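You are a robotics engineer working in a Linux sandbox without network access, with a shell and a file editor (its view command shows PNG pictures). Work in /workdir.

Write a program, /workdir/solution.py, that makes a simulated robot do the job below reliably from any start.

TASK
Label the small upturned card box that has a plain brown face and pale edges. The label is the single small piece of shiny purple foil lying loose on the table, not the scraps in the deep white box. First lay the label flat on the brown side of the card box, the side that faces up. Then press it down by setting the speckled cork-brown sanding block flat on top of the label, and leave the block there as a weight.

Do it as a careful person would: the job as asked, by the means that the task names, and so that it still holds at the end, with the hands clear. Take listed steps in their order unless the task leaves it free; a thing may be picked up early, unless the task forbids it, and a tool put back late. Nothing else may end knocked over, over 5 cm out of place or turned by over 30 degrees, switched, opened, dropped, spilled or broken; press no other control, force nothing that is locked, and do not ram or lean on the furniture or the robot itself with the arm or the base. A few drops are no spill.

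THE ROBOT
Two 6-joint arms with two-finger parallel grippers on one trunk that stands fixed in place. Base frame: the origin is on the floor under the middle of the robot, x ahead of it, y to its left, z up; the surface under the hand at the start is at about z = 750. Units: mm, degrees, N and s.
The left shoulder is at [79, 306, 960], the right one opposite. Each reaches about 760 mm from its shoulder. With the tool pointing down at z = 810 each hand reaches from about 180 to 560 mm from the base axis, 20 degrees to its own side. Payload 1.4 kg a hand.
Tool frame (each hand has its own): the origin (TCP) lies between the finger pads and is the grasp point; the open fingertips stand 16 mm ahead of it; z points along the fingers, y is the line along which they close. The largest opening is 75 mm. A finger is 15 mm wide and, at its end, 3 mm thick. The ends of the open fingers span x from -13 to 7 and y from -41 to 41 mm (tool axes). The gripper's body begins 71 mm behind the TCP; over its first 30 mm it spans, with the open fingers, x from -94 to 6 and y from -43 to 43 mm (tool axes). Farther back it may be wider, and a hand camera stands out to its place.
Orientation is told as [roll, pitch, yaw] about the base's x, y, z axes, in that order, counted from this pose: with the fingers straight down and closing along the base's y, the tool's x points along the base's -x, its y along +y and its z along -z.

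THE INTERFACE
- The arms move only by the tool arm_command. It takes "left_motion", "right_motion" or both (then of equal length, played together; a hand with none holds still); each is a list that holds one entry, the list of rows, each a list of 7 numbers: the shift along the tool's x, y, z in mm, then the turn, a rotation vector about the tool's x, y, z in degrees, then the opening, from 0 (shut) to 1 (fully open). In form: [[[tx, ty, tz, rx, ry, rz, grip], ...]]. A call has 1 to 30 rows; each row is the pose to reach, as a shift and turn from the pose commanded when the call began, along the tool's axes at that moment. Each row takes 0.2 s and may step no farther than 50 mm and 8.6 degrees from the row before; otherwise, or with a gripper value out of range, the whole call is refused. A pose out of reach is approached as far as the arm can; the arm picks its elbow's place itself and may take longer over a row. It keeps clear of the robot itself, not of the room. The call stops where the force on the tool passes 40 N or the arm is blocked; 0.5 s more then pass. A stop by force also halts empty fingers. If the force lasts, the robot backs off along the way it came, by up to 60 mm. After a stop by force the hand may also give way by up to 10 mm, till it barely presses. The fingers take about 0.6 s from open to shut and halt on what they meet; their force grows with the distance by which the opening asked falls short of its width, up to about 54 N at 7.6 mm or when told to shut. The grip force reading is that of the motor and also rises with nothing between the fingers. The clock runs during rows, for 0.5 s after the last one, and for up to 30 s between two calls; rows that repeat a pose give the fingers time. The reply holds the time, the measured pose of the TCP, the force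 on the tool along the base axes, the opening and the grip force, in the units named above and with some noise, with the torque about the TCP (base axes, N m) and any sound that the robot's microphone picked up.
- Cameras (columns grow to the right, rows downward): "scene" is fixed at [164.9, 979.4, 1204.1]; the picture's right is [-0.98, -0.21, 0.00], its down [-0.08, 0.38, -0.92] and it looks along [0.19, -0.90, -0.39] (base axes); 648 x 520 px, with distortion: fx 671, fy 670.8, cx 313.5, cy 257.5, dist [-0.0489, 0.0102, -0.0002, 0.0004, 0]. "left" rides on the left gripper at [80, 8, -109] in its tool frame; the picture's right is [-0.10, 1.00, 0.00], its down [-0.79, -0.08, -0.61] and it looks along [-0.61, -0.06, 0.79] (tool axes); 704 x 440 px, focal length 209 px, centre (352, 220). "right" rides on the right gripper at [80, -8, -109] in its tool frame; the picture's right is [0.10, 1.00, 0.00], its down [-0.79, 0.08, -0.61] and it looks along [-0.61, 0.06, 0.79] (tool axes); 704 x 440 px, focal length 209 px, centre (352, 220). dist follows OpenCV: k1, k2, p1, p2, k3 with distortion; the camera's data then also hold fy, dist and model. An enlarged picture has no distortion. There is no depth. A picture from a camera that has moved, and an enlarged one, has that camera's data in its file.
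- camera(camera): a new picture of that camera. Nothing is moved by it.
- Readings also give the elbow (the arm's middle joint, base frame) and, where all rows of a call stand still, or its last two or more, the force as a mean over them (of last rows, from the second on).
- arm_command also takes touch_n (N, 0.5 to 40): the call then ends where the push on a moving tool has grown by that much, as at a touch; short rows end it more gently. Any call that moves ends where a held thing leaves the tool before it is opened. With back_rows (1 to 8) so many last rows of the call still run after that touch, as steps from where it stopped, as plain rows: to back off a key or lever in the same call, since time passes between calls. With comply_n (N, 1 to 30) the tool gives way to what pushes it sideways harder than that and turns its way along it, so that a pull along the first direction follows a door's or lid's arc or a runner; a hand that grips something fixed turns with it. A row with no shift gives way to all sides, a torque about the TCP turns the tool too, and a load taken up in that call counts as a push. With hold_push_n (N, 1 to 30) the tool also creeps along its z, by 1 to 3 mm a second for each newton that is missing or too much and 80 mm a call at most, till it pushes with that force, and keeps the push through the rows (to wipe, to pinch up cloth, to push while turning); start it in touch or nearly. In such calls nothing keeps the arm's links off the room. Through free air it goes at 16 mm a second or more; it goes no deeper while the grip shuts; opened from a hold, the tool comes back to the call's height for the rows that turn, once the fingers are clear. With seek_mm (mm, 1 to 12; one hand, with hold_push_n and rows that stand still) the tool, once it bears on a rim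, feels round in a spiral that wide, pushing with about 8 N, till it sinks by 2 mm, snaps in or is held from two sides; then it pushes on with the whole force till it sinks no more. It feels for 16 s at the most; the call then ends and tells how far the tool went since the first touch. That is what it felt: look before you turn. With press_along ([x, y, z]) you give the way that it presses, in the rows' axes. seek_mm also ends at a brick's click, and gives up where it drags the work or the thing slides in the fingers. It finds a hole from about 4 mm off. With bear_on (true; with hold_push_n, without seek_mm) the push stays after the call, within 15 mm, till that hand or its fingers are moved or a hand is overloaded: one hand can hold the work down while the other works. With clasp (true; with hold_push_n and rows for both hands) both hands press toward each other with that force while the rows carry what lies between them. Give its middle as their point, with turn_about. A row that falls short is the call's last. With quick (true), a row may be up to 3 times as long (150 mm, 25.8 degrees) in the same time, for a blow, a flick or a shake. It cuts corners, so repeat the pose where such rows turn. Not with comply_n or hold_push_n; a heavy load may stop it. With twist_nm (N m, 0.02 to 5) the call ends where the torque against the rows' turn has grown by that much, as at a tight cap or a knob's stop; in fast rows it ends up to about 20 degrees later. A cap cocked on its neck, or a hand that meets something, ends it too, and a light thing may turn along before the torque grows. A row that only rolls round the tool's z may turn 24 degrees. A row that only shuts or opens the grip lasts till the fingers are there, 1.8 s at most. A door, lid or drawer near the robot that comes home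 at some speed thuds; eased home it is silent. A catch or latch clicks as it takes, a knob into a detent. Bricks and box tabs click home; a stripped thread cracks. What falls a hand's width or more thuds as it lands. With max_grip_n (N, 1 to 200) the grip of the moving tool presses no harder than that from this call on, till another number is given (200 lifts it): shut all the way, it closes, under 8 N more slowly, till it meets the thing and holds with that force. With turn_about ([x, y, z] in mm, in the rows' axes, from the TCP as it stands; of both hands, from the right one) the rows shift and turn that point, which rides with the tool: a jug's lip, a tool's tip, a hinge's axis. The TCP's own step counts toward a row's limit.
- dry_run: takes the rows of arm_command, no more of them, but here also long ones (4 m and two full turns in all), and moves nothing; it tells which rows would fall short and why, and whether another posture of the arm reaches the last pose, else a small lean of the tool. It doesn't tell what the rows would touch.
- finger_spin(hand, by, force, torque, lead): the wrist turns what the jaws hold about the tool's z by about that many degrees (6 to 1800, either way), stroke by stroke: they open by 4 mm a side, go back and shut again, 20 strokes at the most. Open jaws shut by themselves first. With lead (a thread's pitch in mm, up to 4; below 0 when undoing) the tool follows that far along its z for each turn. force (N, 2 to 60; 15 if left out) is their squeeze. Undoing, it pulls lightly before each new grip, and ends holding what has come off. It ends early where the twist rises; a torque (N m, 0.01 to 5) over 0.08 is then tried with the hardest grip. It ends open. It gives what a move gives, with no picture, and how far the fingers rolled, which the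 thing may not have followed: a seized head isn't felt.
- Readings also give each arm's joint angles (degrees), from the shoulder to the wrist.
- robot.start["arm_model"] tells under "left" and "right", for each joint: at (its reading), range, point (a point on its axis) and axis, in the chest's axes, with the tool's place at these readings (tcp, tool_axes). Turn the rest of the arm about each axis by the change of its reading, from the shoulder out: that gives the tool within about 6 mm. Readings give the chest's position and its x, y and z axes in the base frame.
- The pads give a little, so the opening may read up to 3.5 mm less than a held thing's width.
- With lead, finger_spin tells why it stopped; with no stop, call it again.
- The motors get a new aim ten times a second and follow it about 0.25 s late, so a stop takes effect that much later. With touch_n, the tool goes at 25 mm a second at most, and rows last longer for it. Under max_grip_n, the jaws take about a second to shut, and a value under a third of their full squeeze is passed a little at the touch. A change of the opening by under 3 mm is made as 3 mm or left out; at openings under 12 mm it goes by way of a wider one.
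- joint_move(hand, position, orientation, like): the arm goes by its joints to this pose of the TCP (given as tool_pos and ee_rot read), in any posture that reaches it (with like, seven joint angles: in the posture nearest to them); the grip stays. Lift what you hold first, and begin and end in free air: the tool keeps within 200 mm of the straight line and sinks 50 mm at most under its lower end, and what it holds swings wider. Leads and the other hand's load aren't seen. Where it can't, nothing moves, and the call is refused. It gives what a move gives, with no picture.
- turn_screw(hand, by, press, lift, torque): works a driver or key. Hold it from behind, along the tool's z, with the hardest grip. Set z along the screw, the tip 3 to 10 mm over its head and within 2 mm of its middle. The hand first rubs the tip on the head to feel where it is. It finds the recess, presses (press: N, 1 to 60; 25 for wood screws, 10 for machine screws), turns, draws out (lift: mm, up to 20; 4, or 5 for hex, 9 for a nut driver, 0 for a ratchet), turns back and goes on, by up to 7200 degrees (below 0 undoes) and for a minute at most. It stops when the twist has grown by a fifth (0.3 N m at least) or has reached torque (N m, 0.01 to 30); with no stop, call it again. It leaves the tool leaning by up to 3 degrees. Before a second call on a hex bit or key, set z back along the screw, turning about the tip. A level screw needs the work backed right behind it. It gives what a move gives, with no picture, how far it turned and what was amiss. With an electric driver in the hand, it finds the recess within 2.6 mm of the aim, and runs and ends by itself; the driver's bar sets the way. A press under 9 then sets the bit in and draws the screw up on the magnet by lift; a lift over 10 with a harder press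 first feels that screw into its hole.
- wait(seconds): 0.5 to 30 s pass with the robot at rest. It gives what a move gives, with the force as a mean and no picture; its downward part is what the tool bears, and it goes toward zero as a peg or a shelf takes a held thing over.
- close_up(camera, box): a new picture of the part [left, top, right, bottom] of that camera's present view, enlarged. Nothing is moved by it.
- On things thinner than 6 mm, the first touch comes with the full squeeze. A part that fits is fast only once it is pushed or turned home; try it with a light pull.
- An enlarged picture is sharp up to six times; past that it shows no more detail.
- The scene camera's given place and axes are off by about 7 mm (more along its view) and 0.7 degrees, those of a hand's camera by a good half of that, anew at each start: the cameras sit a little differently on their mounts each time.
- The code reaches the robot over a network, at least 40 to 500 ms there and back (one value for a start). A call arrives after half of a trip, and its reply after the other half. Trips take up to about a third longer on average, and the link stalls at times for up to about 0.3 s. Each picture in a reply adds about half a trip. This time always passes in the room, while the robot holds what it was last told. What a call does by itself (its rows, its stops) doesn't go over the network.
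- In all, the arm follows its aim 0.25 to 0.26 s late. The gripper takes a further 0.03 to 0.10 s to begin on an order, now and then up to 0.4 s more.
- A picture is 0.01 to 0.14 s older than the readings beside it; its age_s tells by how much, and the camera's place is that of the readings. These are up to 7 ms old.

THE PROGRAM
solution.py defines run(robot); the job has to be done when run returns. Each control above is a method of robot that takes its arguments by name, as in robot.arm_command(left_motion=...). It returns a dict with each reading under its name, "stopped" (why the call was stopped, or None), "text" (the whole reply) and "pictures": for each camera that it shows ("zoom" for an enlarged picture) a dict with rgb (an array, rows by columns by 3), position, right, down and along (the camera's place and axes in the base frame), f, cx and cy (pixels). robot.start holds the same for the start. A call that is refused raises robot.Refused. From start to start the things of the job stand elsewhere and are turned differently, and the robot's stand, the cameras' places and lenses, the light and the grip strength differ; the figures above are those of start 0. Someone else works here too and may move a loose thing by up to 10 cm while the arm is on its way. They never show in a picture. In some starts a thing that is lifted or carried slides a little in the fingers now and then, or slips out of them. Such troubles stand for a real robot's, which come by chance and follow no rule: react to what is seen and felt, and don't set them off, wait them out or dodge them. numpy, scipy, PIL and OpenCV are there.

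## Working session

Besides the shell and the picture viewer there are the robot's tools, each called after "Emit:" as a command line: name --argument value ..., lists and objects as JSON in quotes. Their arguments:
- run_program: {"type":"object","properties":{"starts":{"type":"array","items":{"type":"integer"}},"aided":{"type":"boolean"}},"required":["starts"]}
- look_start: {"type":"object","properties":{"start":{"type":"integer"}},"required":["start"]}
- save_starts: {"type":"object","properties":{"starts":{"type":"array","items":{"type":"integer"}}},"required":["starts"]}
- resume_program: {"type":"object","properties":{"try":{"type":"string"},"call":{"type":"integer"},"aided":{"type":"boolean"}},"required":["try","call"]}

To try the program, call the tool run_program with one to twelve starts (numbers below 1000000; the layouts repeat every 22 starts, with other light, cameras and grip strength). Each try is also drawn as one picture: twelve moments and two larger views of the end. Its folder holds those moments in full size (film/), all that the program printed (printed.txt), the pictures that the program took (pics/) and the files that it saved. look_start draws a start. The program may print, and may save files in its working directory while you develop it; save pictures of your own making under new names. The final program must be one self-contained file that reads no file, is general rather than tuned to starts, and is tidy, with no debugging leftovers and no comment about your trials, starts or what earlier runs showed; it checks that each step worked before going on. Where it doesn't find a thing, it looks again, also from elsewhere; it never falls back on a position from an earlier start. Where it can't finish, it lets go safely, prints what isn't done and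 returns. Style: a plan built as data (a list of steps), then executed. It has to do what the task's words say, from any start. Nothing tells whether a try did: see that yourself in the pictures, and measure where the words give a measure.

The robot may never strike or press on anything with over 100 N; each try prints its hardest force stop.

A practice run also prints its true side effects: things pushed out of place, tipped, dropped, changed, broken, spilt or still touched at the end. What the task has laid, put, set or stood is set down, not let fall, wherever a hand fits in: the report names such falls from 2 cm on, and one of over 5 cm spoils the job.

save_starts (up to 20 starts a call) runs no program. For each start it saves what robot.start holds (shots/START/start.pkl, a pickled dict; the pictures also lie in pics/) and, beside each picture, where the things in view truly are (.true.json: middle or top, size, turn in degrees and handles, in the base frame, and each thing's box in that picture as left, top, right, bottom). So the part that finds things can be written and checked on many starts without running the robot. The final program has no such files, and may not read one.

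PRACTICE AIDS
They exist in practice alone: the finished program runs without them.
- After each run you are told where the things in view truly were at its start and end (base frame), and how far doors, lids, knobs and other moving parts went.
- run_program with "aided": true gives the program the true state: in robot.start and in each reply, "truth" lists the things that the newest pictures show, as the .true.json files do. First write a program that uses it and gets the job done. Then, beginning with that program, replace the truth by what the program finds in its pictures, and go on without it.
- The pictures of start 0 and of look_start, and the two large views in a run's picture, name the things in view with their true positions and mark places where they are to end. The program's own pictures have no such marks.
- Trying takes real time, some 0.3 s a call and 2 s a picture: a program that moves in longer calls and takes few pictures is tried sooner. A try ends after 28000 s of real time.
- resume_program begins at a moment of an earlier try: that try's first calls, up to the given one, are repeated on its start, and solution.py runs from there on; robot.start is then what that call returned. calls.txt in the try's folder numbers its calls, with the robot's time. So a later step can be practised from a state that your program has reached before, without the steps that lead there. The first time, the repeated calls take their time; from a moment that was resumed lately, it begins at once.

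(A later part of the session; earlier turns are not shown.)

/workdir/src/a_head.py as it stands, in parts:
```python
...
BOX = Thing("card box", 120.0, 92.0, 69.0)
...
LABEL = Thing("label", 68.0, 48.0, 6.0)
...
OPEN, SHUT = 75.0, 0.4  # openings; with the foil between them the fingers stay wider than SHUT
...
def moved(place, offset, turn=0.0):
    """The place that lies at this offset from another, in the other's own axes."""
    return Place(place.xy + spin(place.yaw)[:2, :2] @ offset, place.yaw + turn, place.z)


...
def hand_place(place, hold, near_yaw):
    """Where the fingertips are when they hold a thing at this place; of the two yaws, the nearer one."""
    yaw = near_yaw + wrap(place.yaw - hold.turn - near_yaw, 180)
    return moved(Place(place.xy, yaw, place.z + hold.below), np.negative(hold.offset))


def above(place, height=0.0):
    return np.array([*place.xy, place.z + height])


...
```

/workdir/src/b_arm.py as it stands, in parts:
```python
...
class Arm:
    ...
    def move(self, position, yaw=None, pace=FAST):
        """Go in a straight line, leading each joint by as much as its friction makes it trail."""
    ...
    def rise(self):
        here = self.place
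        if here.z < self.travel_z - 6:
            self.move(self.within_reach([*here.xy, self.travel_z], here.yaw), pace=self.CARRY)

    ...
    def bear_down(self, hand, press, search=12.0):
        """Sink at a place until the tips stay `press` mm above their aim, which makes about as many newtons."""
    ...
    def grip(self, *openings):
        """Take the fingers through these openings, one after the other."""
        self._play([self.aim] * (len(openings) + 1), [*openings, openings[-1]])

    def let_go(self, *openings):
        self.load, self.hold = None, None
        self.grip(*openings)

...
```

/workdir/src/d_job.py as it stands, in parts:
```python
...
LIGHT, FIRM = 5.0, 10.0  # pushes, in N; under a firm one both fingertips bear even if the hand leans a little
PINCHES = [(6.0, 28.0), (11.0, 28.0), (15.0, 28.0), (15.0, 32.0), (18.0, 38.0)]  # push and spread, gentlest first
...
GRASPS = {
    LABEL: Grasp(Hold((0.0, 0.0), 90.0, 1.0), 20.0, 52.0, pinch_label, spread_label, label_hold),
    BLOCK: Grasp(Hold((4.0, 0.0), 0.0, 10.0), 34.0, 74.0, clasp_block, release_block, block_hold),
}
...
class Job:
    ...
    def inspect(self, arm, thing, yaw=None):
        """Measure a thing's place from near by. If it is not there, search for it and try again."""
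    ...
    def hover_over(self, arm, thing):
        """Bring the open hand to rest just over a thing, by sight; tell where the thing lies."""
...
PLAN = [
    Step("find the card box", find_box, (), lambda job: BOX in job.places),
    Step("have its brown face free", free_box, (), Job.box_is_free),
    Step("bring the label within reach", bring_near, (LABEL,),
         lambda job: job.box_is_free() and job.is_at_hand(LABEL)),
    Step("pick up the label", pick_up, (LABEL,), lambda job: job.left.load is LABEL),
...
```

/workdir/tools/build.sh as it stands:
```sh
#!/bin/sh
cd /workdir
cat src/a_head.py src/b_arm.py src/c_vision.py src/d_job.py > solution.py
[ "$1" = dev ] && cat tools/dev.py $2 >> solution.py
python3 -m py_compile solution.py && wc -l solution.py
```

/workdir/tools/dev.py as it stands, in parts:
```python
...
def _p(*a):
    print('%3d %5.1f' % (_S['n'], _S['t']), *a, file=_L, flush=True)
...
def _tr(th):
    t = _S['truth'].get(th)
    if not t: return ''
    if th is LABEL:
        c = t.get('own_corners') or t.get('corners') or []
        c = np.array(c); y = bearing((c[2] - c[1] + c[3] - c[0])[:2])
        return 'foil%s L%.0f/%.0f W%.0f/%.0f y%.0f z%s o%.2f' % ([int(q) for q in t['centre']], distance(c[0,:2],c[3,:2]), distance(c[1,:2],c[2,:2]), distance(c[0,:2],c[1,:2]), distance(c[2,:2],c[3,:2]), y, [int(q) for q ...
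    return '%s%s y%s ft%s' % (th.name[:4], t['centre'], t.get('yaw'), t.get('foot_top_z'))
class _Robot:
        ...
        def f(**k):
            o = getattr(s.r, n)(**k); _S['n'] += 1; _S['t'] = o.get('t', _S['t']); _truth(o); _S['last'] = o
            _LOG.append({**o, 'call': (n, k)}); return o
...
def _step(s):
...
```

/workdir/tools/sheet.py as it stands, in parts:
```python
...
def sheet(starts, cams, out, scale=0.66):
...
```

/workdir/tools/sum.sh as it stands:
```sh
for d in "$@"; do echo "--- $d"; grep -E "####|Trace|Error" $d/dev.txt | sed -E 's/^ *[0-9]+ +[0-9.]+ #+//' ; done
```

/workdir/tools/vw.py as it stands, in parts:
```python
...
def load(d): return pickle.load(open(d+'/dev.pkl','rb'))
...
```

```bash
cd /workdir && cat tools/vw.py; grep -n "LOOK" runs/033_start30/dev.txt | tail -8 | cut -c1-100; ls runs/033_start30 runs/033_start30/film; grep -A22 "stroke -13 14.0" runs/033_start30/dev.txt | cut -c1-230
```

```text
# vw.py run n1 n2 ... : montage of the hand pictures taken at these call numbers
import sys,pickle,cv2,numpy as np
def load(d): return pickle.load(open(d+'/dev.pkl','rb'))
if __name__=='__main__':
    ims=[];D=None
    for a in sys.argv[1:]:
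        if not a.isdigit(): D=load(a);name=a[5:];continue
        for v in D['views']:
            if v['n']==int(a):
                im=np.ascontiguousarray(v['pic']['rgb'][...,::-1]); cv2.putText(im,f"{name} {a} {v['side']}",(5,18),0,0.55,(0,255,255),1,cv2.LINE_AA); ims.append(im)
    if len(ims)%2: ims.append(ims[0]*0)
    cv2.imwrite('/workdir/view/a.png',np.vstack([np.hstack(ims[i:i+2]) for i in range(0,len(ims),2)]))
117:101 175.8 l LOOK  card[ 1.1 -1.8 -0.8] sand[-1.9 -7.9 -0.6] labe[ 0.6 -0.8 -3.9]^ len52 o0.73 | 
120:103 177.9 l LOOK  card[ 2.4  0.2 -0.3] sand[ 1.  -6.3 -0.2] labe[ 2.2  1.6 -2.4]^ len52 o0.74 | 
123:106 181.7 l LOOK  card[-0.3 -0.3 -0.8] sand[-2.6 -6.6 -0. ] labe[-1.   1.9 -1.5]^ len51 o0.71 | 
133:116 196.7 l LOOK  card[ 0.9 -1.1 -0.8] sand[-2.3 -6.9 -0.4] labe[ 0.5  0.7 -3. ]^ len51 o0.73 | 
136:118 199.0 l LOOK  card[ 1.5  0.3 -0.4] sand[-0.7 -4.8 -0.1] labe[ 1.2  1.8 -4. ]^ len52 o0.75 | 
139:121 202.8 l LOOK  card[-0.3 -0.8 -0.9] sand[-2.6 -5.3 -0.7] labe[-0.5  2.   0.1]^ len52 o0.73 | 
141:123 204.3 l LOOK  card[-0.9  1.1 -0.5] sand[-2.4 -3.6  0.6] labe[-1.6  3.2 -1.9]^ len51 o0.73 | 
151:133 219.0 l LOOK  card[ 0.6 -1.  -0.9] sand[-2.8 -5.3 -0.1] labe[ 0.6  1.2 -1.3]^ len51 o0.73 | 
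runs/033_start30:
calls.txt
dev.pkl
dev.txt
film
film.png
pics
printed.txt
solution.py

runs/033_start30/film:
00_0s.png
01_13s.png
02_36s.png
03_47s.png
04_68s.png
05_80s.png
06_99s.png
07_116s.png
08_151s.png
09_170s.png
10_202s.png
11_219s.png
101 175.8 ####   stroke -13 14.0 38.0 foil[433, 323, 822] L51/49 W46/49 y72 z[8, 3, 3, 0] o0.82 seen 52 0.73
102 177.9 l move [ 458.5  323.7  895. ] y3 p0 v36 err [-0.8 -0.3 -3.5] dy-0.0 F [ 5.1 -0.7 -0.4] w74.7 
103 177.9 l LOOK  card[ 2.4  0.2 -0.3] sand[ 1.  -6.3 -0.2] labe[ 2.2  1.6 -2.4]^ len52 o0.74 | b [ 0.5  3.4  1.1] sd [ 0.4  0.5  1.2] tw-5.2 m [  7.1   1.5 -11. ] 21 
104 180.5 l move [ 435.2  324.6  864. ] y-20 p0 v36 err [-0.6  0.  -1. ] dy-0.0 F [ 5.   0.2  0.5] w74.7 
105 181.7 l move [ 435.2  324.6  840. ] y-20 p0 v22 err [-0.1  0.1  0.8] dy-0.1 F [-0.9  1.   2.9] w74.7 
106 181.7 l LOOK  card[-0.3 -0.3 -0.8] sand[-2.6 -6.6 -0. ] labe[-1.   1.9 -1.5]^ len51 o0.71 | b [ 0.5  3.2  1. ] sd [ 0.4  0.4  1.2] tw-5.2 m [  7.1   1.5 -11.1] 22 
107 183.3 l grip 36.0 w 35.6 F 0.7 [ 433.7  325.1  837.4] foil[433, 323, 822] L51/49 W46/49 y72 z[8, 3, 3, 0] o0.82 sand[432.0, 104.0, 765.0] y85.0 ft[750.0, 780.0]
108 185.8 l move [ 444.3  320.7  815. ] y-19 p0 v5 err [-1.3  1.2  5.1] dy-0.2 F [-6.7  0.1  2.7] w35.6 
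109 187.6 l move [ 449.   328.4  810. ] y-19 p0 v5 err [-1.9 -2.5  9.7] dy-0.3 F [-5.5 -1.   4.1] w35.6 
110 189.2 l move [ 449.   328.4  807.5] y-19 p0 v5 err [-2.1 -2.  11.2] dy-0.3 F [-1.5 -1.9  8.6] w35.6 
111 191.0 l grip 60.0 w 59.8 F 8.6 [ 448.9  331.6  819.6] foil[435, 317, 822] L53/49 W46/48 y75 z[9, 0, 3, 8] o0.84 sand[432.0, 104.0, 765.0] y85.0 ft[750.0, 780.0]
112 192.8 l move [ 448.9  331.6  833.6] y-19 p0 v5 err [-0.7  0.7 -1.6] dy0.0 F [ 1.   0.3 -2.2] w59.8 
113 194.2 l move [ 448.2  332.3  864. ] y-19 p0 v22 err [-1.1  0.3  0. ] dy0.0 F [ 0.1 -0.6 -1. ] w59.8 
114 195.4 l grip 75.0 w 74.7 F -1.9 [ 447.4  332.9  865.3] foil[436, 317, 821] L53/50 W47/49 y68 z[7, 2, 3, 0] o0.83 sand[432.0, 104.0, 765.0] y85.0 ft[750.0, 780.0]
115 196.7 l move [ 460.3  324.5  895. ] y-19 p0 v36 err [-0.6  0.4  0.7] dy-0.1 F [-10.6   0.8  -1.5] w74.7 
116 196.7 l LOOK  card[ 0.9 -1.1 -0.8] sand[-2.3 -6.9 -0.4] labe[ 0.5  0.7 -3. ]^ len51 o0.73 | b [ 0.5  3.1  1.9] sd [ 0.5  0.5  1.2] tw-5.2 m [  7.1   1.5 -11.1] 23 
116 196.7 ####   stroke 13 36.0 60.0 foil[436, 317, 821] L53/50 W47/49 y68 z[7, 2, 3, 0] o0.83 seen 51 0.73
117 199.0 l move [ 461.5  318.9  895. ] y3 p0 v36 err [-1.2  0.4 -0.1] dy0.2 F [-7.8 -0.1 -1.5] w74.7 
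118 199.0 l LOOK  card[ 1.5  0.3 -0.4] sand[-0.7 -4.8 -0.1] labe[ 1.2  1.8 -4. ]^ len52 o0.75 | b [ 0.6  3.5  1.8] sd [ 0.4  0.5  1.2] tw-5.2 m [  7.1   1.5 -11.1] 24 
119 201.6 l move [ 437.2  318.8  864. ] y-26 p0 v36 err [-0.7  0.9 -0.6] dy0.1 F [ 4.4  0.9 -0.6] w74.7 
120 202.8 l move [ 437.2  318.8  840. ] y-26 p0 v22 err [-1.   0.  -1.1] dy0.0 F [ 0.1  0.4  1.8] w74.7 
121 202.8 l LOOK  card[-0.3 -0.8 -0.9] sand[-2.6 -5.3 -0.7] labe[-0.5  2.   0.1]^ len52 o0.73 | b [ 0.7  3.3  1.2] sd [ 0.5  0.4  1.2] tw-5.2 m [  7.1   1.5 -11.1] 25 
122 204.3 l move [ 435.5  319.   840. ] y-22 p0 v22 err [-2.4 -0.4 -2.3] dy-0.1 F [-4.8  0.2 -1.3] w74.7 
```

```bash
cd /workdir && cat > tools/top.py <<'E'
# top.py run n1 n2 ...: crops round the purple label, enlarged
import sys,pickle,cv2,numpy as np
ims=[]
for a in sys.argv[1:]:
    if not a.isdigit(): D=pickle.load(open(a+'/dev.pkl','rb'));name=a[5:];continue
    for v in D['views']:
        if v['n']==int(a):
            im=np.ascontiguousarray(v['pic']['rgb'][...,::-1]); f=im.astype(float)+2
            m=(np.log(f[...,2]/f[...,1])>0.3)&(np.log(f[...,0]/f[...,1])>0.3)&(f.max(2)>30)
            n,l,s,c=cv2.connectedComponentsWithStats(cv2.dilate(m.astype(np.uint8),np.ones((5,5))))
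            k=1+s[1:,4].argmax(); x,y=np.int32(c[k]); x=np.clip(x,60,644);y=np.clip(y,50,390)
            cr=cv2.resize((255*(im[y-50:y+50,x-60:x+60]/255.)**0.6).astype(np.uint8),None,fx=3.3,fy=3.3,interpolation=cv2.INTER_CUBIC)
            cv2.putText(cr,f"{name} {a}",(5,18),0,0.55,(0,255,255),1,cv2.LINE_AA); ims.append(cr)
while len(ims)%3: ims.append(ims[0]*0)
cv2.imwrite('/workdir/view/a.png',np.vstack([np.hstack(ims[i:i+3]) for i in range(0,len(ims),3)]))
E
grep -B1 -E "grip (14|30|36|31|28).0" runs/033_start30/dev.txt | grep LOOK | cut -c1-4 | tr '\n' ' '; python3 tools/top.py runs/033_start30 $(grep -B1 -E "grip (14|30|36|31|28).0" runs/033_start30/dev.txt | grep LOOK | cut -c1-4)
```

```text
  9   22   48   63   77   92  106  123  
```

View /workdir/view/a.png

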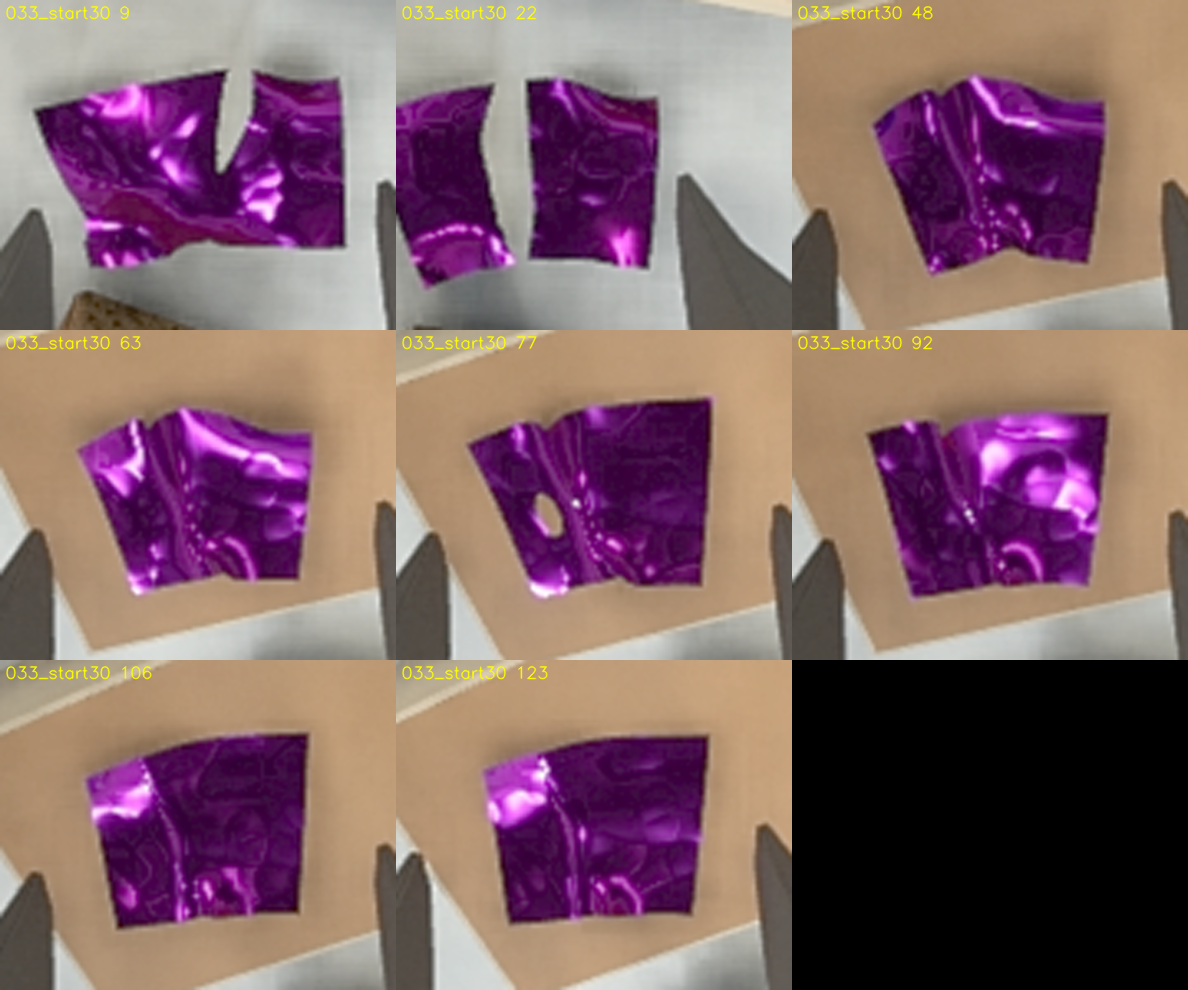

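```bash
cd /workdir && cat > tools/x5.py <<'E'

def _stroke(job, arm, edge, first, last, step, press):
    label = job.hover_over(arm, LABEL)
    hand = moved(hand_place(label, GRASPS[LABEL].hold, arm.yaw), (edge, 0.0))
    arm.grip(first)
    arm.bear_down(hand, LIGHT)
    arm.bear_down(hand._replace(xy=hand.xy + job.places[BOX].xy - label.xy), press)
    arm.grip(*np.arange(first + step, last + 1, step))
    job.places[LABEL] = label._replace(xy=job.places[BOX].xy)
    arm.move(above(arm.place, 14), pace=arm.CREEP); arm.rise(); arm.grip(OPEN)
    job.inspect(arm, LABEL, hand.yaw)
    _p('####   stroke', edge, first, last, step, press, _tr(LABEL), 'seen %.0f %.2f' % (job.sheet.length, job.sheet.openness))
def _smooth(job):
    for a in [(13, 28, 64, 36, 10), (-13, 28, 64, 36, 10), (13, 28, 64, 4, 10), (-13, 28, 64, 4, 10), (13, 28, 64, 6, 17), (-13, 28, 64, 6, 17)]:
        if _S['truth'][LABEL]['lies_open'] < 0.97: _stroke(job, job.left, *map(float, a))
    job.label_smoothed = True
def spread_label(arm, hand):
    arm.bear_down(hand, LIGHT)
    arm.let_go(6.0, 12.0)
    arm.bear_down(hand, FIRM)
    arm.grip(*np.arange(18.0, 61.0, 6.0))
GRASPS[LABEL] = GRASPS[LABEL]._replace(release=spread_label)
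PLAN[5] = _step(PLAN[5]._replace(action=_smooth))
PINCHES[0] = (10.0, 31.0)
del PLAN[6:]
E
sh tools/build.sh dev tools/x5.py
```

```text
1267 solution.py
```

Emit:
run_program --starts '[30,56,48,35,23]' --aided true

```text
start 30: the program ran to its end; ended at 193 s after 131 calls; force stops 0; side effects: none; picture: runs/034_start30/film.png
truly, at the start (base frame, mm): offcut of foil middle [425.0, 205.0, 754.0], its own corners [[383.0, 211.0, 761.0], [406.0, 169.0, 754.0], [467.0, 200.0, 756.0], [442.0, 241.0, 760.0]], 100% lying open; upturned card box middle [437.0, 332.0, 784.0], turned -3.0 degrees; sanding block middle [432.0, 104.0, 765.0], turned 85.0 degrees; free end of the tape middle [383.0, -178.0, 828.0], slid to 0.0 (shut 0.0, open 45.0); wooden box middle [419.0, 630.0, 846.0], turned 159.0 degrees; swivel lid middle [598.0, 343.0, 780.0], turned to 128.7 degrees (shut 0.0, open 135.0); swivel lid middle [423.0, 646.0, 851.0], turned to -0.0 degrees (shut 0.0, open 135.0); tape roll middle [467.0, -176.0, 808.0], turned to 0.0 degrees (shut 0.0, open 360.0); red tape dispenser middle [455.0, -176.0, 798.0], turned -89.0 degrees; swivel lid middle [356.0, 662.0, 810.0], turned to -0.0 degrees (shut 0.0, open 135.0); wooden pot middle [598.0, 278.0, 761.0], turned -80.0 degrees; wooden box middle [600.0, 255.0, 763.0], turned -86.0 degrees; wooden pot middle [540.0, 188.0, 758.0], turned -50.0 degrees; wooden box middle [357.0, 678.0, 809.0], turned 169.0 degrees; wooden box middle [460.0, 677.0, 823.0], turned -70.0 degrees; swivel lid middle [547.0, 656.0, 866.0], turned to -0.0 degrees (shut 0.0, open 135.0)
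truly, at the end (base frame, mm): offcut of foil middle [426.0, 326.0, 823.0], its own corners [[443.0, 305.0, 821.0], [443.0, 304.0, 820.0], [423.0, 355.0, 820.0], [410.0, 338.0, 843.0]], 42% lying open; upturned card box middle [429.0, 325.0, 784.0], turned -3.0 degrees; sanding block middle [432.0, 104.0, 765.0], turned 85.0 degrees; swivel lid middle [598.0, 343.0, 780.0], turned to 128.7 degrees (shut 0.0, open 135.0); wooden pot middle [598.0, 278.0, 761.0], turned -80.0 degrees; wooden box middle [600.0, 255.0, 763.0], turned -86.0 degrees; wooden pot middle [540.0, 188.0, 758.0], turned -50.0 degrees; free end of the tape middle [383.0, -178.0, 828.0], slid to 0.0 (shut 0.0, open 45.0); red gift box lid middle [436.0, -366.0, 783.0], turned -93.0 degrees; small patterned box middle [432.0, -247.0, 758.0], turned -92.0 degrees; tape roll middle [467.0, -176.0, 808.0], turned to 0.0 degrees (shut 0.0, open 360.0); wooden box middle [419.0, 630.0, 846.0], turned 159.0 degrees; red tape dispenser middle [455.0, -176.0, 798.0], turned -89.0 degrees; swivel lid middle [423.0, 646.0, 851.0], turned to -0.0 degrees (shut 0.0, open 135.0); wrapped parcel middle [785.0, 327.0, 834.0], turned -89.0 degrees; wrapped parcel middle [783.0, 326.0, 801.0], turned -90.0 degrees
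truly, parts that move: free end of the tape slides from 0 (shut) to 45 (open) mm: 0 at the start, 0 to 0 on the way, 0 at the end; swivel lid turns from 0 (shut) to 135 (open) degrees: 128.7 at the start, 128.7 to 128.7 on the way, 128.7 at the end; swivel lid turns from 0 (shut) to 135 (open) degrees: -0 at the start, -0 to -0 on the way, -0 at the end; tape roll turns from 0 (shut) to 360 (open) degrees: 0 at the start, 0 to 0 on the way, 0 at the end; swivel lid turns from 0 (shut) to 135 (open) degrees: -0 at the start, -0 to -0 on the way, -0 at the end; swivel lid turns from 0 (shut) to 135 (open) degrees: -0 at the start, -0 to -0 on the way, -0 at the end; swivel lid turns from 0 (shut) to 135 (open) degrees: 128.7 at the start, 128.7 to 128.7 on the way, 128.7 at the end
pick up the label: the fingertips slid over the label
Done: the label lies on the box, under the sanding block.

start 56: the program ran to its end; ended at 63 s after 38 calls; force stops 0; side effects: none; picture: runs/034_start56/film.png
truly, at the start (base frame, mm): offcut of foil middle [275.0, 55.0, 754.0], its own corners [[233.0, 61.0, 761.0], [256.0, 19.0, 754.0], [317.0, 50.0, 756.0], [292.0, 91.0, 760.0]], 100% lying open; upturned card box middle [264.0, 207.0, 784.0], turned 153.0 degrees; sanding block middle [400.0, -86.0, 765.0], turned 89.0 degrees; wooden pot middle [390.0, 38.0, 758.0], turned -50.0 degrees; swivel lid middle [447.0, 193.0, 780.0], turned to 128.7 degrees (shut 0.0, open 135.0); wooden pot middle [448.0, 128.0, 761.0], turned -80.0 degrees; wooden box middle [269.0, 480.0, 846.0], turned 159.0 degrees; wooden box middle [450.0, 105.0, 763.0], turned -86.0 degrees; swivel lid middle [273.0, 496.0, 851.0], turned to -0.0 degrees (shut 0.0, open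 135.0); wooden pot lid middle [507.0, -138.0, 782.0], turned -108.0 degrees; swivel lid middle [397.0, 506.0, 866.0], turned to -0.0 degrees (shut 0.0, open 135.0); wooden pot middle [499.0, -134.0, 762.0], turned 8.0 degrees; wooden pot middle [505.0, -159.0, 779.0], turned -115.0 degrees; free end of the tape middle [233.0, -328.0, 828.0], slid to 0.0 (shut 0.0, open 45.0); wooden box middle [397.0, 506.0, 849.0], turned -157.0 degrees; tape roll middle [317.0, -326.0, 808.0], turned to 0.0 degrees (shut 0.0, open 360.0)
truly, at the end (base frame, mm): offcut of foil middle [272.0, -65.0, 755.0], its own corners [[234.0, -56.0, 757.0], [257.0, -99.0, 754.0], [307.0, -68.0, 763.0], [296.0, -32.0, 755.0]], 87% lying open; upturned card box middle [264.0, 207.0, 784.0], turned 153.0 degrees; sanding block middle [400.0, -86.0, 765.0], turned 89.0 degrees; free end of the tape middle [233.0, -328.0, 828.0], slid to 0.0 (shut 0.0, open 45.0); tape roll middle [317.0, -326.0, 808.0], turned to 0.0 degrees (shut 0.0, open 360.0); wooden box middle [269.0, 480.0, 846.0], turned 159.0 degrees; swivel lid middle [273.0, 496.0, 851.0], turned to -0.0 degrees (shut 0.0, open 135.0); ball of spoilt foil middle [449.0, -406.0, 910.0], turned 98.0 degrees; red tape dispenser middle [305.0, -326.0, 798.0], turned -89.0 degrees; small patterned box middle [282.0, -397.0, 758.0], turned -92.0 degrees; swivel lid middle [397.0, 506.0, 866.0], turned to -0.0 degrees (shut 0.0, open 135.0); swivel lid middle [206.0, 512.0, 810.0], turned to -0.0 degrees (shut 0.0, open 135.0); wooden box middle [310.0, 527.0, 823.0], turned -70.0 degrees; ball of spoilt foil middle [498.0, -393.0, 910.0], turned 51.0 degrees; wooden box middle [397.0, 506.0, 849.0], turned -157.0 degrees; wooden box middle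 [207.0, 528.0, 809.0], turned 169.0 degrees
truly, parts that move: swivel lid turns from 0 (shut) to 135 (open) degrees: 128.7 at the start, 128.7 to 128.7 on the way, 128.7 at the end; swivel lid turns from 0 (shut) to 135 (open) degrees: -0 at the start, -0 to -0 on the way, -0 at the end; swivel lid turns from 0 (shut) to 135 (open) degrees: -0 at the start, -0 to -0 on the way, -0 at the end; free end of the tape slides from 0 (shut) to 45 (open) mm: 0 at the start, 0 to 0 on the way, 0 at the end; tape roll turns from 0 (shut) to 360 (open) degrees: 0 at the start, 0 to 0 on the way, 0 at the end; swivel lid turns from 0 (shut) to 135 (open) degrees: 0 at the start, 0 to 0 on the way, 0 at the end; swivel lid turns from 0 (shut) to 135 (open) degrees: 0 at the start, 0 to 0 on the way, 0 at the end; swivel lid turns from 0 (shut) to 135 (open) degrees: 128.7 at the start, 128.7 to 128.7 on the way, 128.7 at the end
lay the label on the box: the left hand cannot bring the label to [ 624. -310.]
lay the label on the box: the left hand cannot bring the label to [ 624. -310.]
lay the label on the box: the left hand cannot bring the label to [ 624. -310.]
lay the label on the box: the left hand cannot bring the label to [ 624. -310.]
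lay the label on the box: the left hand cannot bring the label to [ 624. -310.]
lay the label on the box: the left hand cannot bring the label to [ 624. -310.]
lay the label on the box: the left hand cannot bring the label to [ 624. -310.]
lay the label on the box: the left hand cannot bring the label to [ 624. -310.]
lay the label on the box: the left hand cannot bring the label to [ 624. -310.]
lay the label on the box: the left hand cannot bring the label to [ 624. -310.]
Not done: lay the label on the box; smooth the label out

start 48: the program ran to its end; ended at 238 s after 125 calls; force stops 0; side effects: none; picture: runs/034_start48/film.png
truly, at the start (base frame, mm): offcut of foil middle [325.0, 5.0, 754.0], its own corners [[283.0, 11.0, 761.0], [306.0, -31.0, 754.0], [367.0, 0.0, 756.0], [342.0, 41.0, 760.0]], 100% lying open; upturned card box middle [363.0, 238.0, 784.0], turned 142.0 degrees; sanding block middle [276.0, -87.0, 765.0], turned -80.0 degrees; wooden pot middle [440.0, -12.0, 758.0], turned -50.0 degrees; swivel lid middle [497.0, 143.0, 780.0], turned to 128.7 degrees (shut 0.0, open 135.0); free end of the tape middle [283.0, -378.0, 828.0], slid to 0.0 (shut 0.0, open 45.0); wooden pot middle [498.0, 78.0, 761.0], turned -80.0 degrees; wooden box middle [319.0, 430.0, 846.0], turned 159.0 degrees; wooden box middle [500.0, 55.0, 763.0], turned -86.0 degrees; wooden pot lid middle [557.0, -188.0, 782.0], turned -108.0 degrees; tape roll middle [367.0, -376.0, 808.0], turned to 0.0 degrees (shut 0.0, open 360.0); swivel lid middle [323.0, 446.0, 851.0], turned to -0.0 degrees (shut 0.0, open 135.0); red tape dispenser middle [355.0, -376.0, 798.0], turned -89.0 degrees; wooden pot middle [586.0, -200.0, 783.0],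 turned 123.0 degrees; wooden pot middle [552.0, -277.0, 780.0], turned -95.0 degrees; swivel lid middle [447.0, 456.0, 866.0], turned to -0.0 degrees (shut 0.0, open 135.0)
truly, at the end (base frame, mm): offcut of foil middle [365.0, 248.0, 822.0], its own corners [[330.0, 245.0, 823.0], [360.0, 211.0, 826.0], [399.0, 251.0, 828.0], [370.0, 285.0, 820.0]], 87% lying open; upturned card box middle [363.0, 239.0, 784.0], turned 142.0 degrees; sanding block middle [277.0, -87.0, 765.0], turned -80.0 degrees; free end of the tape middle [283.0, -378.0, 828.0], slid to 0.0 (shut 0.0, open 45.0); swivel lid middle [497.0, 143.0, 780.0], turned to 128.7 degrees (shut 0.0, open 135.0); tape roll middle [367.0, -376.0, 808.0], turned to 0.0 degrees (shut 0.0, open 360.0); wooden pot middle [498.0, 78.0, 761.0], turned -80.0 degrees; red tape dispenser middle [355.0, -376.0, 798.0], turned -89.0 degrees; wooden box middle [500.0, 55.0, 763.0], turned -86.0 degrees; small patterned box middle [332.0, -447.0, 758.0], turned -92.0 degrees; swivel lid middle [538.0, 432.0, 833.0], turned to 0.0 degrees (shut 0.0, open 135.0); wooden pot middle [440.0, -12.0, 758.0], turned -50.0 degrees; wooden box middle [538.0, 432.0, 816.0], turned 178.0 degrees; wrapped parcel middle [685.0, 231.0, 834.0], turned -89.0 degrees; offcut of foil middle [511.0, -516.0, 933.0], its own corners [[472.0, -477.0, 920.0], [499.0, -571.0, 932.0], [552.0, -555.0, 946.0], [526.0, -463.0, 927.0]], 100% lying open; red gift box lid middle [336.0, -566.0, 783.0], turned -93.0 degrees
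truly, parts that move: swivel lid turns from 0 (shut) to 135 (open) degrees: 128.7 at the start, 128.7 to 128.7 on the way, 128.7 at the end; free end of the tape slides from 0 (shut) to 45 (open) mm: 0 at the start, 0 to 0 on the way, 0 at the end; tape roll turns from 0 (shut) to 360 (open) degrees: 0 at the start, 0 to 0 on the way, 0 at the end; swivel lid turns from 0 (shut) to 135 (open) degrees: -0 at the start, -0 to -0 on the way, -0 at the end; swivel lid turns from 0 (shut) to 135 (open) degrees: -0 at the start, -0 to -0 on the way, -0 at the end; swivel lid turns from 0 (shut) to 135 (open) degrees: 128.7 at the start, 128.7 to 128.7 on the way, 128.7 at the end; swivel lid turns from 0 (shut) to 135 (open) degrees: 0 at the start, 0 to 0 on the way, 0 at the end; swivel lid turns from 0 (shut) to 135 (open) degrees: 0 at the start, 0 to 0 on the way, 0 at the end
Done: the label lies on the box, under the sanding block.

start 35: the program ran to its end; ended at 250 s after 127 calls; force stops 0; side effects: none; picture: runs/034_start35/film.png
truly, at the start (base frame, mm): offcut of foil middle [275.0, 55.0, 754.0], its own corners [[233.0, 61.0, 761.0], [256.0, 19.0, 754.0], [317.0, 50.0, 756.0], [292.0, 91.0, 760.0]], 100% lying open; upturned card box middle [259.0, 253.0, 784.0], turned -83.0 degrees; sanding block middle [325.0, -83.0, 765.0], turned 34.0 degrees; wooden pot middle [390.0, 38.0, 758.0], turned -50.0 degrees; wooden box middle [269.0, 480.0, 846.0], turned 159.0 degrees; swivel lid middle [273.0, 496.0, 851.0], turned to -0.0 degrees (shut 0.0, open 135.0); swivel lid middle [447.0, 193.0, 780.0], turned to 128.7 degrees (shut 0.0, open 135.0); swivel lid middle [397.0, 506.0, 866.0], turned to -0.0 degrees (shut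 0.0, open 135.0); wooden box middle [397.0, 506.0, 849.0], turned -157.0 degrees; wooden box middle [450.0, 105.0, 763.0], turned -86.0 degrees; wooden box middle [310.0, 527.0, 823.0], turned -70.0 degrees; wooden pot middle [448.0, 128.0, 761.0], turned -80.0 degrees; wooden pot lid middle [507.0, -138.0, 782.0], turned -108.0 degrees; swivel lid middle [206.0, 512.0, 810.0], turned to -0.0 degrees (shut 0.0, open 135.0); wooden pot middle [505.0, -159.0, 779.0], turned -115.0 degrees; free end of the tape middle [233.0, -328.0, 828.0], slid to 0.0 (shut 0.0, open 45.0)
truly, at the end (base frame, mm): offcut of foil middle [263.0, 261.0, 821.0], its own corners [[233.0, 281.0, 821.0], [244.0, 232.0, 820.0], [296.0, 242.0, 823.0], [287.0, 290.0, 824.0]], 87% lying open; upturned card box middle [260.0, 254.0, 784.0], turned -83.0 degrees; sanding block middle [325.0, -83.0, 765.0], turned 34.0 degrees; free end of the tape middle [233.0, -328.0, 828.0], slid to 0.0 (shut 0.0, open 45.0); tape roll middle [317.0, -326.0, 808.0], turned to 0.0 degrees (shut 0.0, open 360.0); ball of spoilt foil middle [449.0, -406.0, 910.0], turned 98.0 degrees; red tape dispenser middle [305.0, -326.0, 798.0], turned -89.0 degrees; swivel lid middle [447.0, 193.0, 780.0], turned to 128.7 degrees (shut 0.0, open 135.0); small patterned box middle [282.0, -397.0, 758.0], turned -92.0 degrees; wooden pot middle [448.0, 128.0, 761.0], turned -80.0 degrees; wooden box middle [450.0, 105.0, 763.0], turned -86.0 degrees; wooden pot middle [390.0, 38.0, 758.0], turned -50.0 degrees; red gift box lid middle [286.0, -516.0, 783.0], turned -93.0 degrees; wooden pot middle [500.0, -316.0, 779.0], turned -75.0 degrees; offcut of foil middle [503.0, -535.0, 932.0], its own corners [[453.0, -519.0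, 933.0], [469.0, -571.0, 938.0], [553.0, -549.0, 938.0], [537.0, -498.0, 932.0]], 100% lying open; wooden pot lid middle [499.0, -282.0, 782.0], turned -111.0 degrees
truly, parts that move: swivel lid turns from 0 (shut) to 135 (open) degrees: -0 at the start, -0 to -0 on the way, -0 at the end; swivel lid turns from 0 (shut) to 135 (open) degrees: 128.7 at the start, 128.7 to 128.7 on the way, 128.7 at the end; swivel lid turns from 0 (shut) to 135 (open) degrees: -0 at the start, -0 to -0 on the way, -0 at the end; swivel lid turns from 0 (shut) to 135 (open) degrees: -0 at the start, -0 to -0 on the way, -0 at the end; free end of the tape slides from 0 (shut) to 45 (open) mm: 0 at the start, 0 to 0 on the way, 0 at the end; tape roll turns from 0 (shut) to 360 (open) degrees: 0 at the start, 0 to 0 on the way, 0 at the end; swivel lid turns from 0 (shut) to 135 (open) degrees: 128.7 at the start, 128.7 to 128.7 on the way, 128.7 at the end
Done: the label lies on the box, under the sanding block.

start 23: the program ran to its end; ended at 262 s after 126 calls; force stops 0; side effects: none; picture: runs/034_start23/film.png
truly, at the start (base frame, mm): offcut of foil middle [325.0, -45.0, 754.0], its own corners [[283.0, -39.0, 761.0], [306.0, -81.0, 754.0], [367.0, -50.0, 756.0], [342.0, -9.0, 760.0]], 100% lying open; upturned card box middle [336.0, 166.0, 784.0], turned 174.0 degrees; sanding block middle [395.0, -168.0, 765.0], turned 115.0 degrees; wooden pot middle [440.0, -62.0, 758.0], turned -50.0 degrees; swivel lid middle [497.0, 93.0, 780.0], turned to 128.7 degrees (shut 0.0, open 135.0); wooden box middle [319.0, 380.0, 846.0], turned 159.0 degrees; swivel lid middle [323.0, 396.0, 851.0], turned to -0.0 degrees (shut 0.0, open 135.0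); wooden pot middle [498.0, 28.0, 761.0], turned -80.0 degrees; wooden pot lid middle [557.0, -238.0, 782.0], turned -108.0 degrees; swivel lid middle [447.0, 406.0, 866.0], turned to -0.0 degrees (shut 0.0, open 135.0); wooden pot middle [555.0, -259.0, 779.0], turned -115.0 degrees; wooden box middle [500.0, 5.0, 763.0], turned -86.0 degrees; wooden box middle [447.0, 406.0, 849.0], turned -157.0 degrees; wooden box middle [360.0, 427.0, 823.0], turned -70.0 degrees; wooden pot lid middle [553.0, -292.0, 774.0], turned -87.0 degrees; wooden pot middle [586.0, -250.0, 783.0], turned 123.0 degrees
truly, at the end (base frame, mm): offcut of foil middle [337.0, 157.0, 821.0], its own corners [[313.0, 126.0, 824.0], [360.0, 127.0, 821.0], [362.0, 185.0, 819.0], [314.0, 188.0, 822.0]], 93% lying open; upturned card box middle [336.0, 166.0, 784.0], turned 174.0 degrees; sanding block middle [395.0, -168.0, 765.0], turned 115.0 degrees; free end of the tape middle [283.0, -428.0, 828.0], slid to 0.0 (shut 0.0, open 45.0); swivel lid middle [497.0, 93.0, 780.0], turned to 128.7 degrees (shut 0.0, open 135.0); wooden box middle [319.0, 380.0, 846.0], turned 159.0 degrees; tape roll middle [367.0, -426.0, 808.0], turned to 0.0 degrees (shut 0.0, open 360.0); swivel lid middle [323.0, 396.0, 851.0], turned to -0.0 degrees (shut 0.0, open 135.0); wooden pot middle [498.0, 28.0, 761.0], turned -80.0 degrees; red tape dispenser middle [355.0, -426.0, 798.0], turned -89.0 degrees; wooden box middle [500.0, 5.0, 763.0], turned -86.0 degrees; swivel lid middle [447.0, 406.0, 866.0], turned to -0.0 degrees (shut 0.0, open 135.0); wooden box middle [447.0, 406.0, 849.0], turned -157.0 degrees; wooden box middle [360.0, 427.0, 823.0], turned -70.0 degrees; wooden pot middle [440.0, -62.0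, 758.0], turned -50.0 degrees; swivel lid middle [538.0, 382.0, 833.0], turned to 0.0 degrees (shut 0.0, open 135.0)
truly, parts that move: swivel lid turns from 0 (shut) to 135 (open) degrees: 128.7 at the start, 128.7 to 128.7 on the way, 128.7 at the end; swivel lid turns from 0 (shut) to 135 (open) degrees: -0 at the start, -0 to -0 on the way, -0 at the end; swivel lid turns from 0 (shut) to 135 (open) degrees: -0 at the start, -0 to -0 on the way, -0 at the end; swivel lid turns from 0 (shut) to 135 (open) degrees: 0 at the start, 0 to 0 on the way, 0 at the end; swivel lid turns from 0 (shut) to 135 (open) degrees: -0 at the start, -0 to -0 on the way, -0 at the end; tape roll turns from 0 (shut) to 360 (open) degrees: 0 at the start, 0 to 0 on the way, 0 at the end; free end of the tape slides from 0 (shut) to 45 (open) mm: 0 at the start, 0 to 0 on the way, 0 at the end; swivel lid turns from 0 (shut) to 135 (open) degrees: 128.7 at the start, 128.7 to 128.7 on the way, 128.7 at the end
Done: the label lies on the box, under the sanding block.
```

```bash
cd /workdir && sh tools/sum.sh runs/034_start* | grep -vE "^ (lay|set|smoo|END) |withdrawn sand" | cut -c1-200 | uniq
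```

```text
--- runs/034_start23
 pick foil[325, -43, 865] L33/34 W43/43 y24 z[11, 0, 2, 6] o0.58 
   withdrawn foil[337, 146, 823] L50/52 W44/45 y82 z[11, 0, 8, 6] o0.82
   stroke 13.0 28.0 64.0 36.0 10.0 foil[345, 172, 822] L60/56 W43/46 y80 z[12, 0, 1, 8] o0.88 seen 61 0.80
   stroke -13.0 28.0 64.0 36.0 10.0 foil[338, 158, 822] L60/56 W46/48 y79 z[9, 0, 2, 2] o0.90 seen 58 0.81
   stroke 13.0 28.0 64.0 4.0 10.0 foil[343, 174, 821] L63/58 W46/48 y82 z[5, 2, 0, 4] o0.90 seen 61 0.83
   stroke -13.0 28.0 64.0 4.0 10.0 foil[336, 156, 821] L62/58 W47/48 y84 z[5, 2, 0, 3] o0.89 seen 60 0.81
   stroke 13.0 28.0 64.0 6.0 17.0 foil[340, 170, 821] L62/58 W47/48 y87 z[4, 3, 0, 3] o0.89 seen 60 0.81
   stroke -13.0 28.0 64.0 6.0 17.0 foil[337, 157, 821] L62/58 W47/48 y89 z[5, 2, 0, 3] o0.93 seen 59 0.81
--- runs/034_start30
!!!!! pick up the label Setback('the fingertips slid over the label') foil[431, 208, 753] L68/58 W48/46 y28 z[3, 0, 2, 8] o1.00
 pick foil[428, 210, 863] L34/33 W36/41 y28 z[18, 0, 0, 8] o0.53 
   withdrawn foil[436, 315, 824] L31/42 W39/41 y88 z[16, 3, 0, 6] o0.57
   stroke 13.0 28.0 64.0 36.0 10.0 foil[450, 326, 825] L44/47 W24/36 y88 z[23, 0, 2, 12] o0.55 seen 47 0.46
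   stroke -13.0 28.0 64.0 36.0 10.0 foil[443, 350, 825] L38/49 W19/37 y102 z[18, 5, 0, 8] o0.58 seen 48 0.48
   stroke 13.0 28.0 64.0 4.0 10.0 foil[438, 325, 826] L49/54 W1/13 y108 z[2, 1, 0, 26] o0.41 seen 50 0.33
   stroke -13.0 28.0 64.0 4.0 10.0 foil[425, 297, 825] L27/50 W1/22 y103 z[5, 0, 7, 22] o0.34 seen 47 0.28
   stroke 13.0 28.0 64.0 6.0 17.0 foil[434, 305, 824] L42/56 W1/15 y109 z[1, 0, 0, 25] o0.40 seen 50 0.31
   stroke -13.0 28.0 64.0 6.0 17.0 foil[426, 326, 823] L47/55 W1/21 y122 z[1, 0, 0, 23] o0.42 seen 52 0.35
--- runs/034_start35
 pick foil[276, 52, 863] L51/51 W49/44 y29 z[0, 4, 5, 7] o0.80 
   withdrawn foil[281, 255, 822] L52/51 W49/43 y12 z[0, 0, 8, 9] o0.81
   stroke 13.0 28.0 64.0 36.0 10.0 foil[265, 245, 822] L52/51 W50/45 y7 z[0, 0, 8, 9] o0.82 seen 52 0.74
   stroke -13.0 28.0 64.0 36.0 10.0 foil[264, 253, 822] L54/51 W50/45 y8 z[0, 2, 9, 6] o0.84 seen 53 0.77
   stroke 13.0 28.0 64.0 4.0 10.0 foil[256, 255, 822] L54/51 W49/45 y15 z[0, 1, 7, 3] o0.85 seen 53 0.77
   stroke -13.0 28.0 64.0 4.0 10.0 foil[276, 263, 822] L54/51 W50/45 y13 z[0, 1, 7, 3] o0.82 seen 52 0.76
   stroke 13.0 28.0 64.0 6.0 17.0 foil[267, 258, 821] L54/53 W49/49 y10 z[1, 0, 3, 4] o0.88 seen 53 0.78
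   stroke -13.0 28.0 64.0 6.0 17.0 foil[263, 261, 821] L55/53 W50/49 y10 z[1, 0, 3, 4] o0.87 seen 54 0.79
--- runs/034_start48
 pick foil[326, 6, 865] L40/32 W41/36 y2 z[4, 9, 0, 18] o0.51 
   withdrawn foil[364, 229, 823] L56/39 W42/45 y37 z[0, 10, 2, 2] o0.72
   stroke 13.0 28.0 64.0 36.0 10.0 foil[361, 224, 822] L56/43 W45/47 y45 z[2, 5, 0, 4] o0.76 seen 54 0.68
   stroke -13.0 28.0 64.0 36.0 10.0 foil[369, 243, 822] L63/42 W46/47 y46 z[0, 3, 3, 0] o0.83 seen 59 0.75
   stroke 13.0 28.0 64.0 4.0 10.0 foil[361, 231, 821] L62/44 W46/45 y50 z[5, 3, 0, 2] o0.83 seen 60 0.76
   stroke -13.0 28.0 64.0 4.0 10.0 foil[355, 227, 821] L62/44 W45/45 y48 z[5, 3, 0, 2] o0.87 seen 59 0.76
   stroke 13.0 28.0 64.0 6.0 17.0 foil[355, 225, 822] L57/57 W45/46 y43 z[7, 3, 1, 0] o0.88 seen 58 0.76
   stroke -13.0 28.0 64.0 6.0 17.0 foil[365, 248, 822] L57/56 W45/45 y45 z[3, 6, 8, 0] o0.87 seen 58 0.82
--- runs/034_start56
 pick foil[277, 53, 866] L44/38 W47/47 y16 z[0, 8, 6, 21] o0.66 
!!!!! lay the label on the box Setback('the left hand cannot bring the label to [ 624. -310.]') foil[277, 53, 866] L44/38 W47/47 y16 z[0, 8, 6, 21] o0.66
!!!!! lay the label on the box Setback('the left hand cannot bring the label to [ 624. -310.]') foil[277, 53, 866] L44/38 W47/47 y16 z[0, 8, 7, 21] o0.67
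!!!!! lay the label on the box Setback('the left hand cannot bring the label to [ 624. -310.]') foil[277, 53, 866] L45/38 W47/46 y15 z[0, 8, 7, 21] o0.67
!!!!! lay the label on the box Setback('the left hand cannot bring the label to [ 624. -310.]') foil[277, 53, 866] L45/38 W47/46 y15 z[0, 8, 7, 21] o0.68
!!!!! lay the label on the box Setback('the left hand cannot bring the label to [ 624. -310.]') foil[278, 53, 866] L45/38 W47/46 y15 z[0, 8, 7, 21] o0.68
!!!!! lay the label on the box Setback('the left hand cannot bring the label to [ 624. -310.]') foil[278, 53, 866] L45/38 W47/46 y15 z[0, 8, 7, 22] o0.68
   withdrawn foil[272, -65, 755] L66/59 W49/38 y26 z[3, 0, 9, 1] o0.87
```

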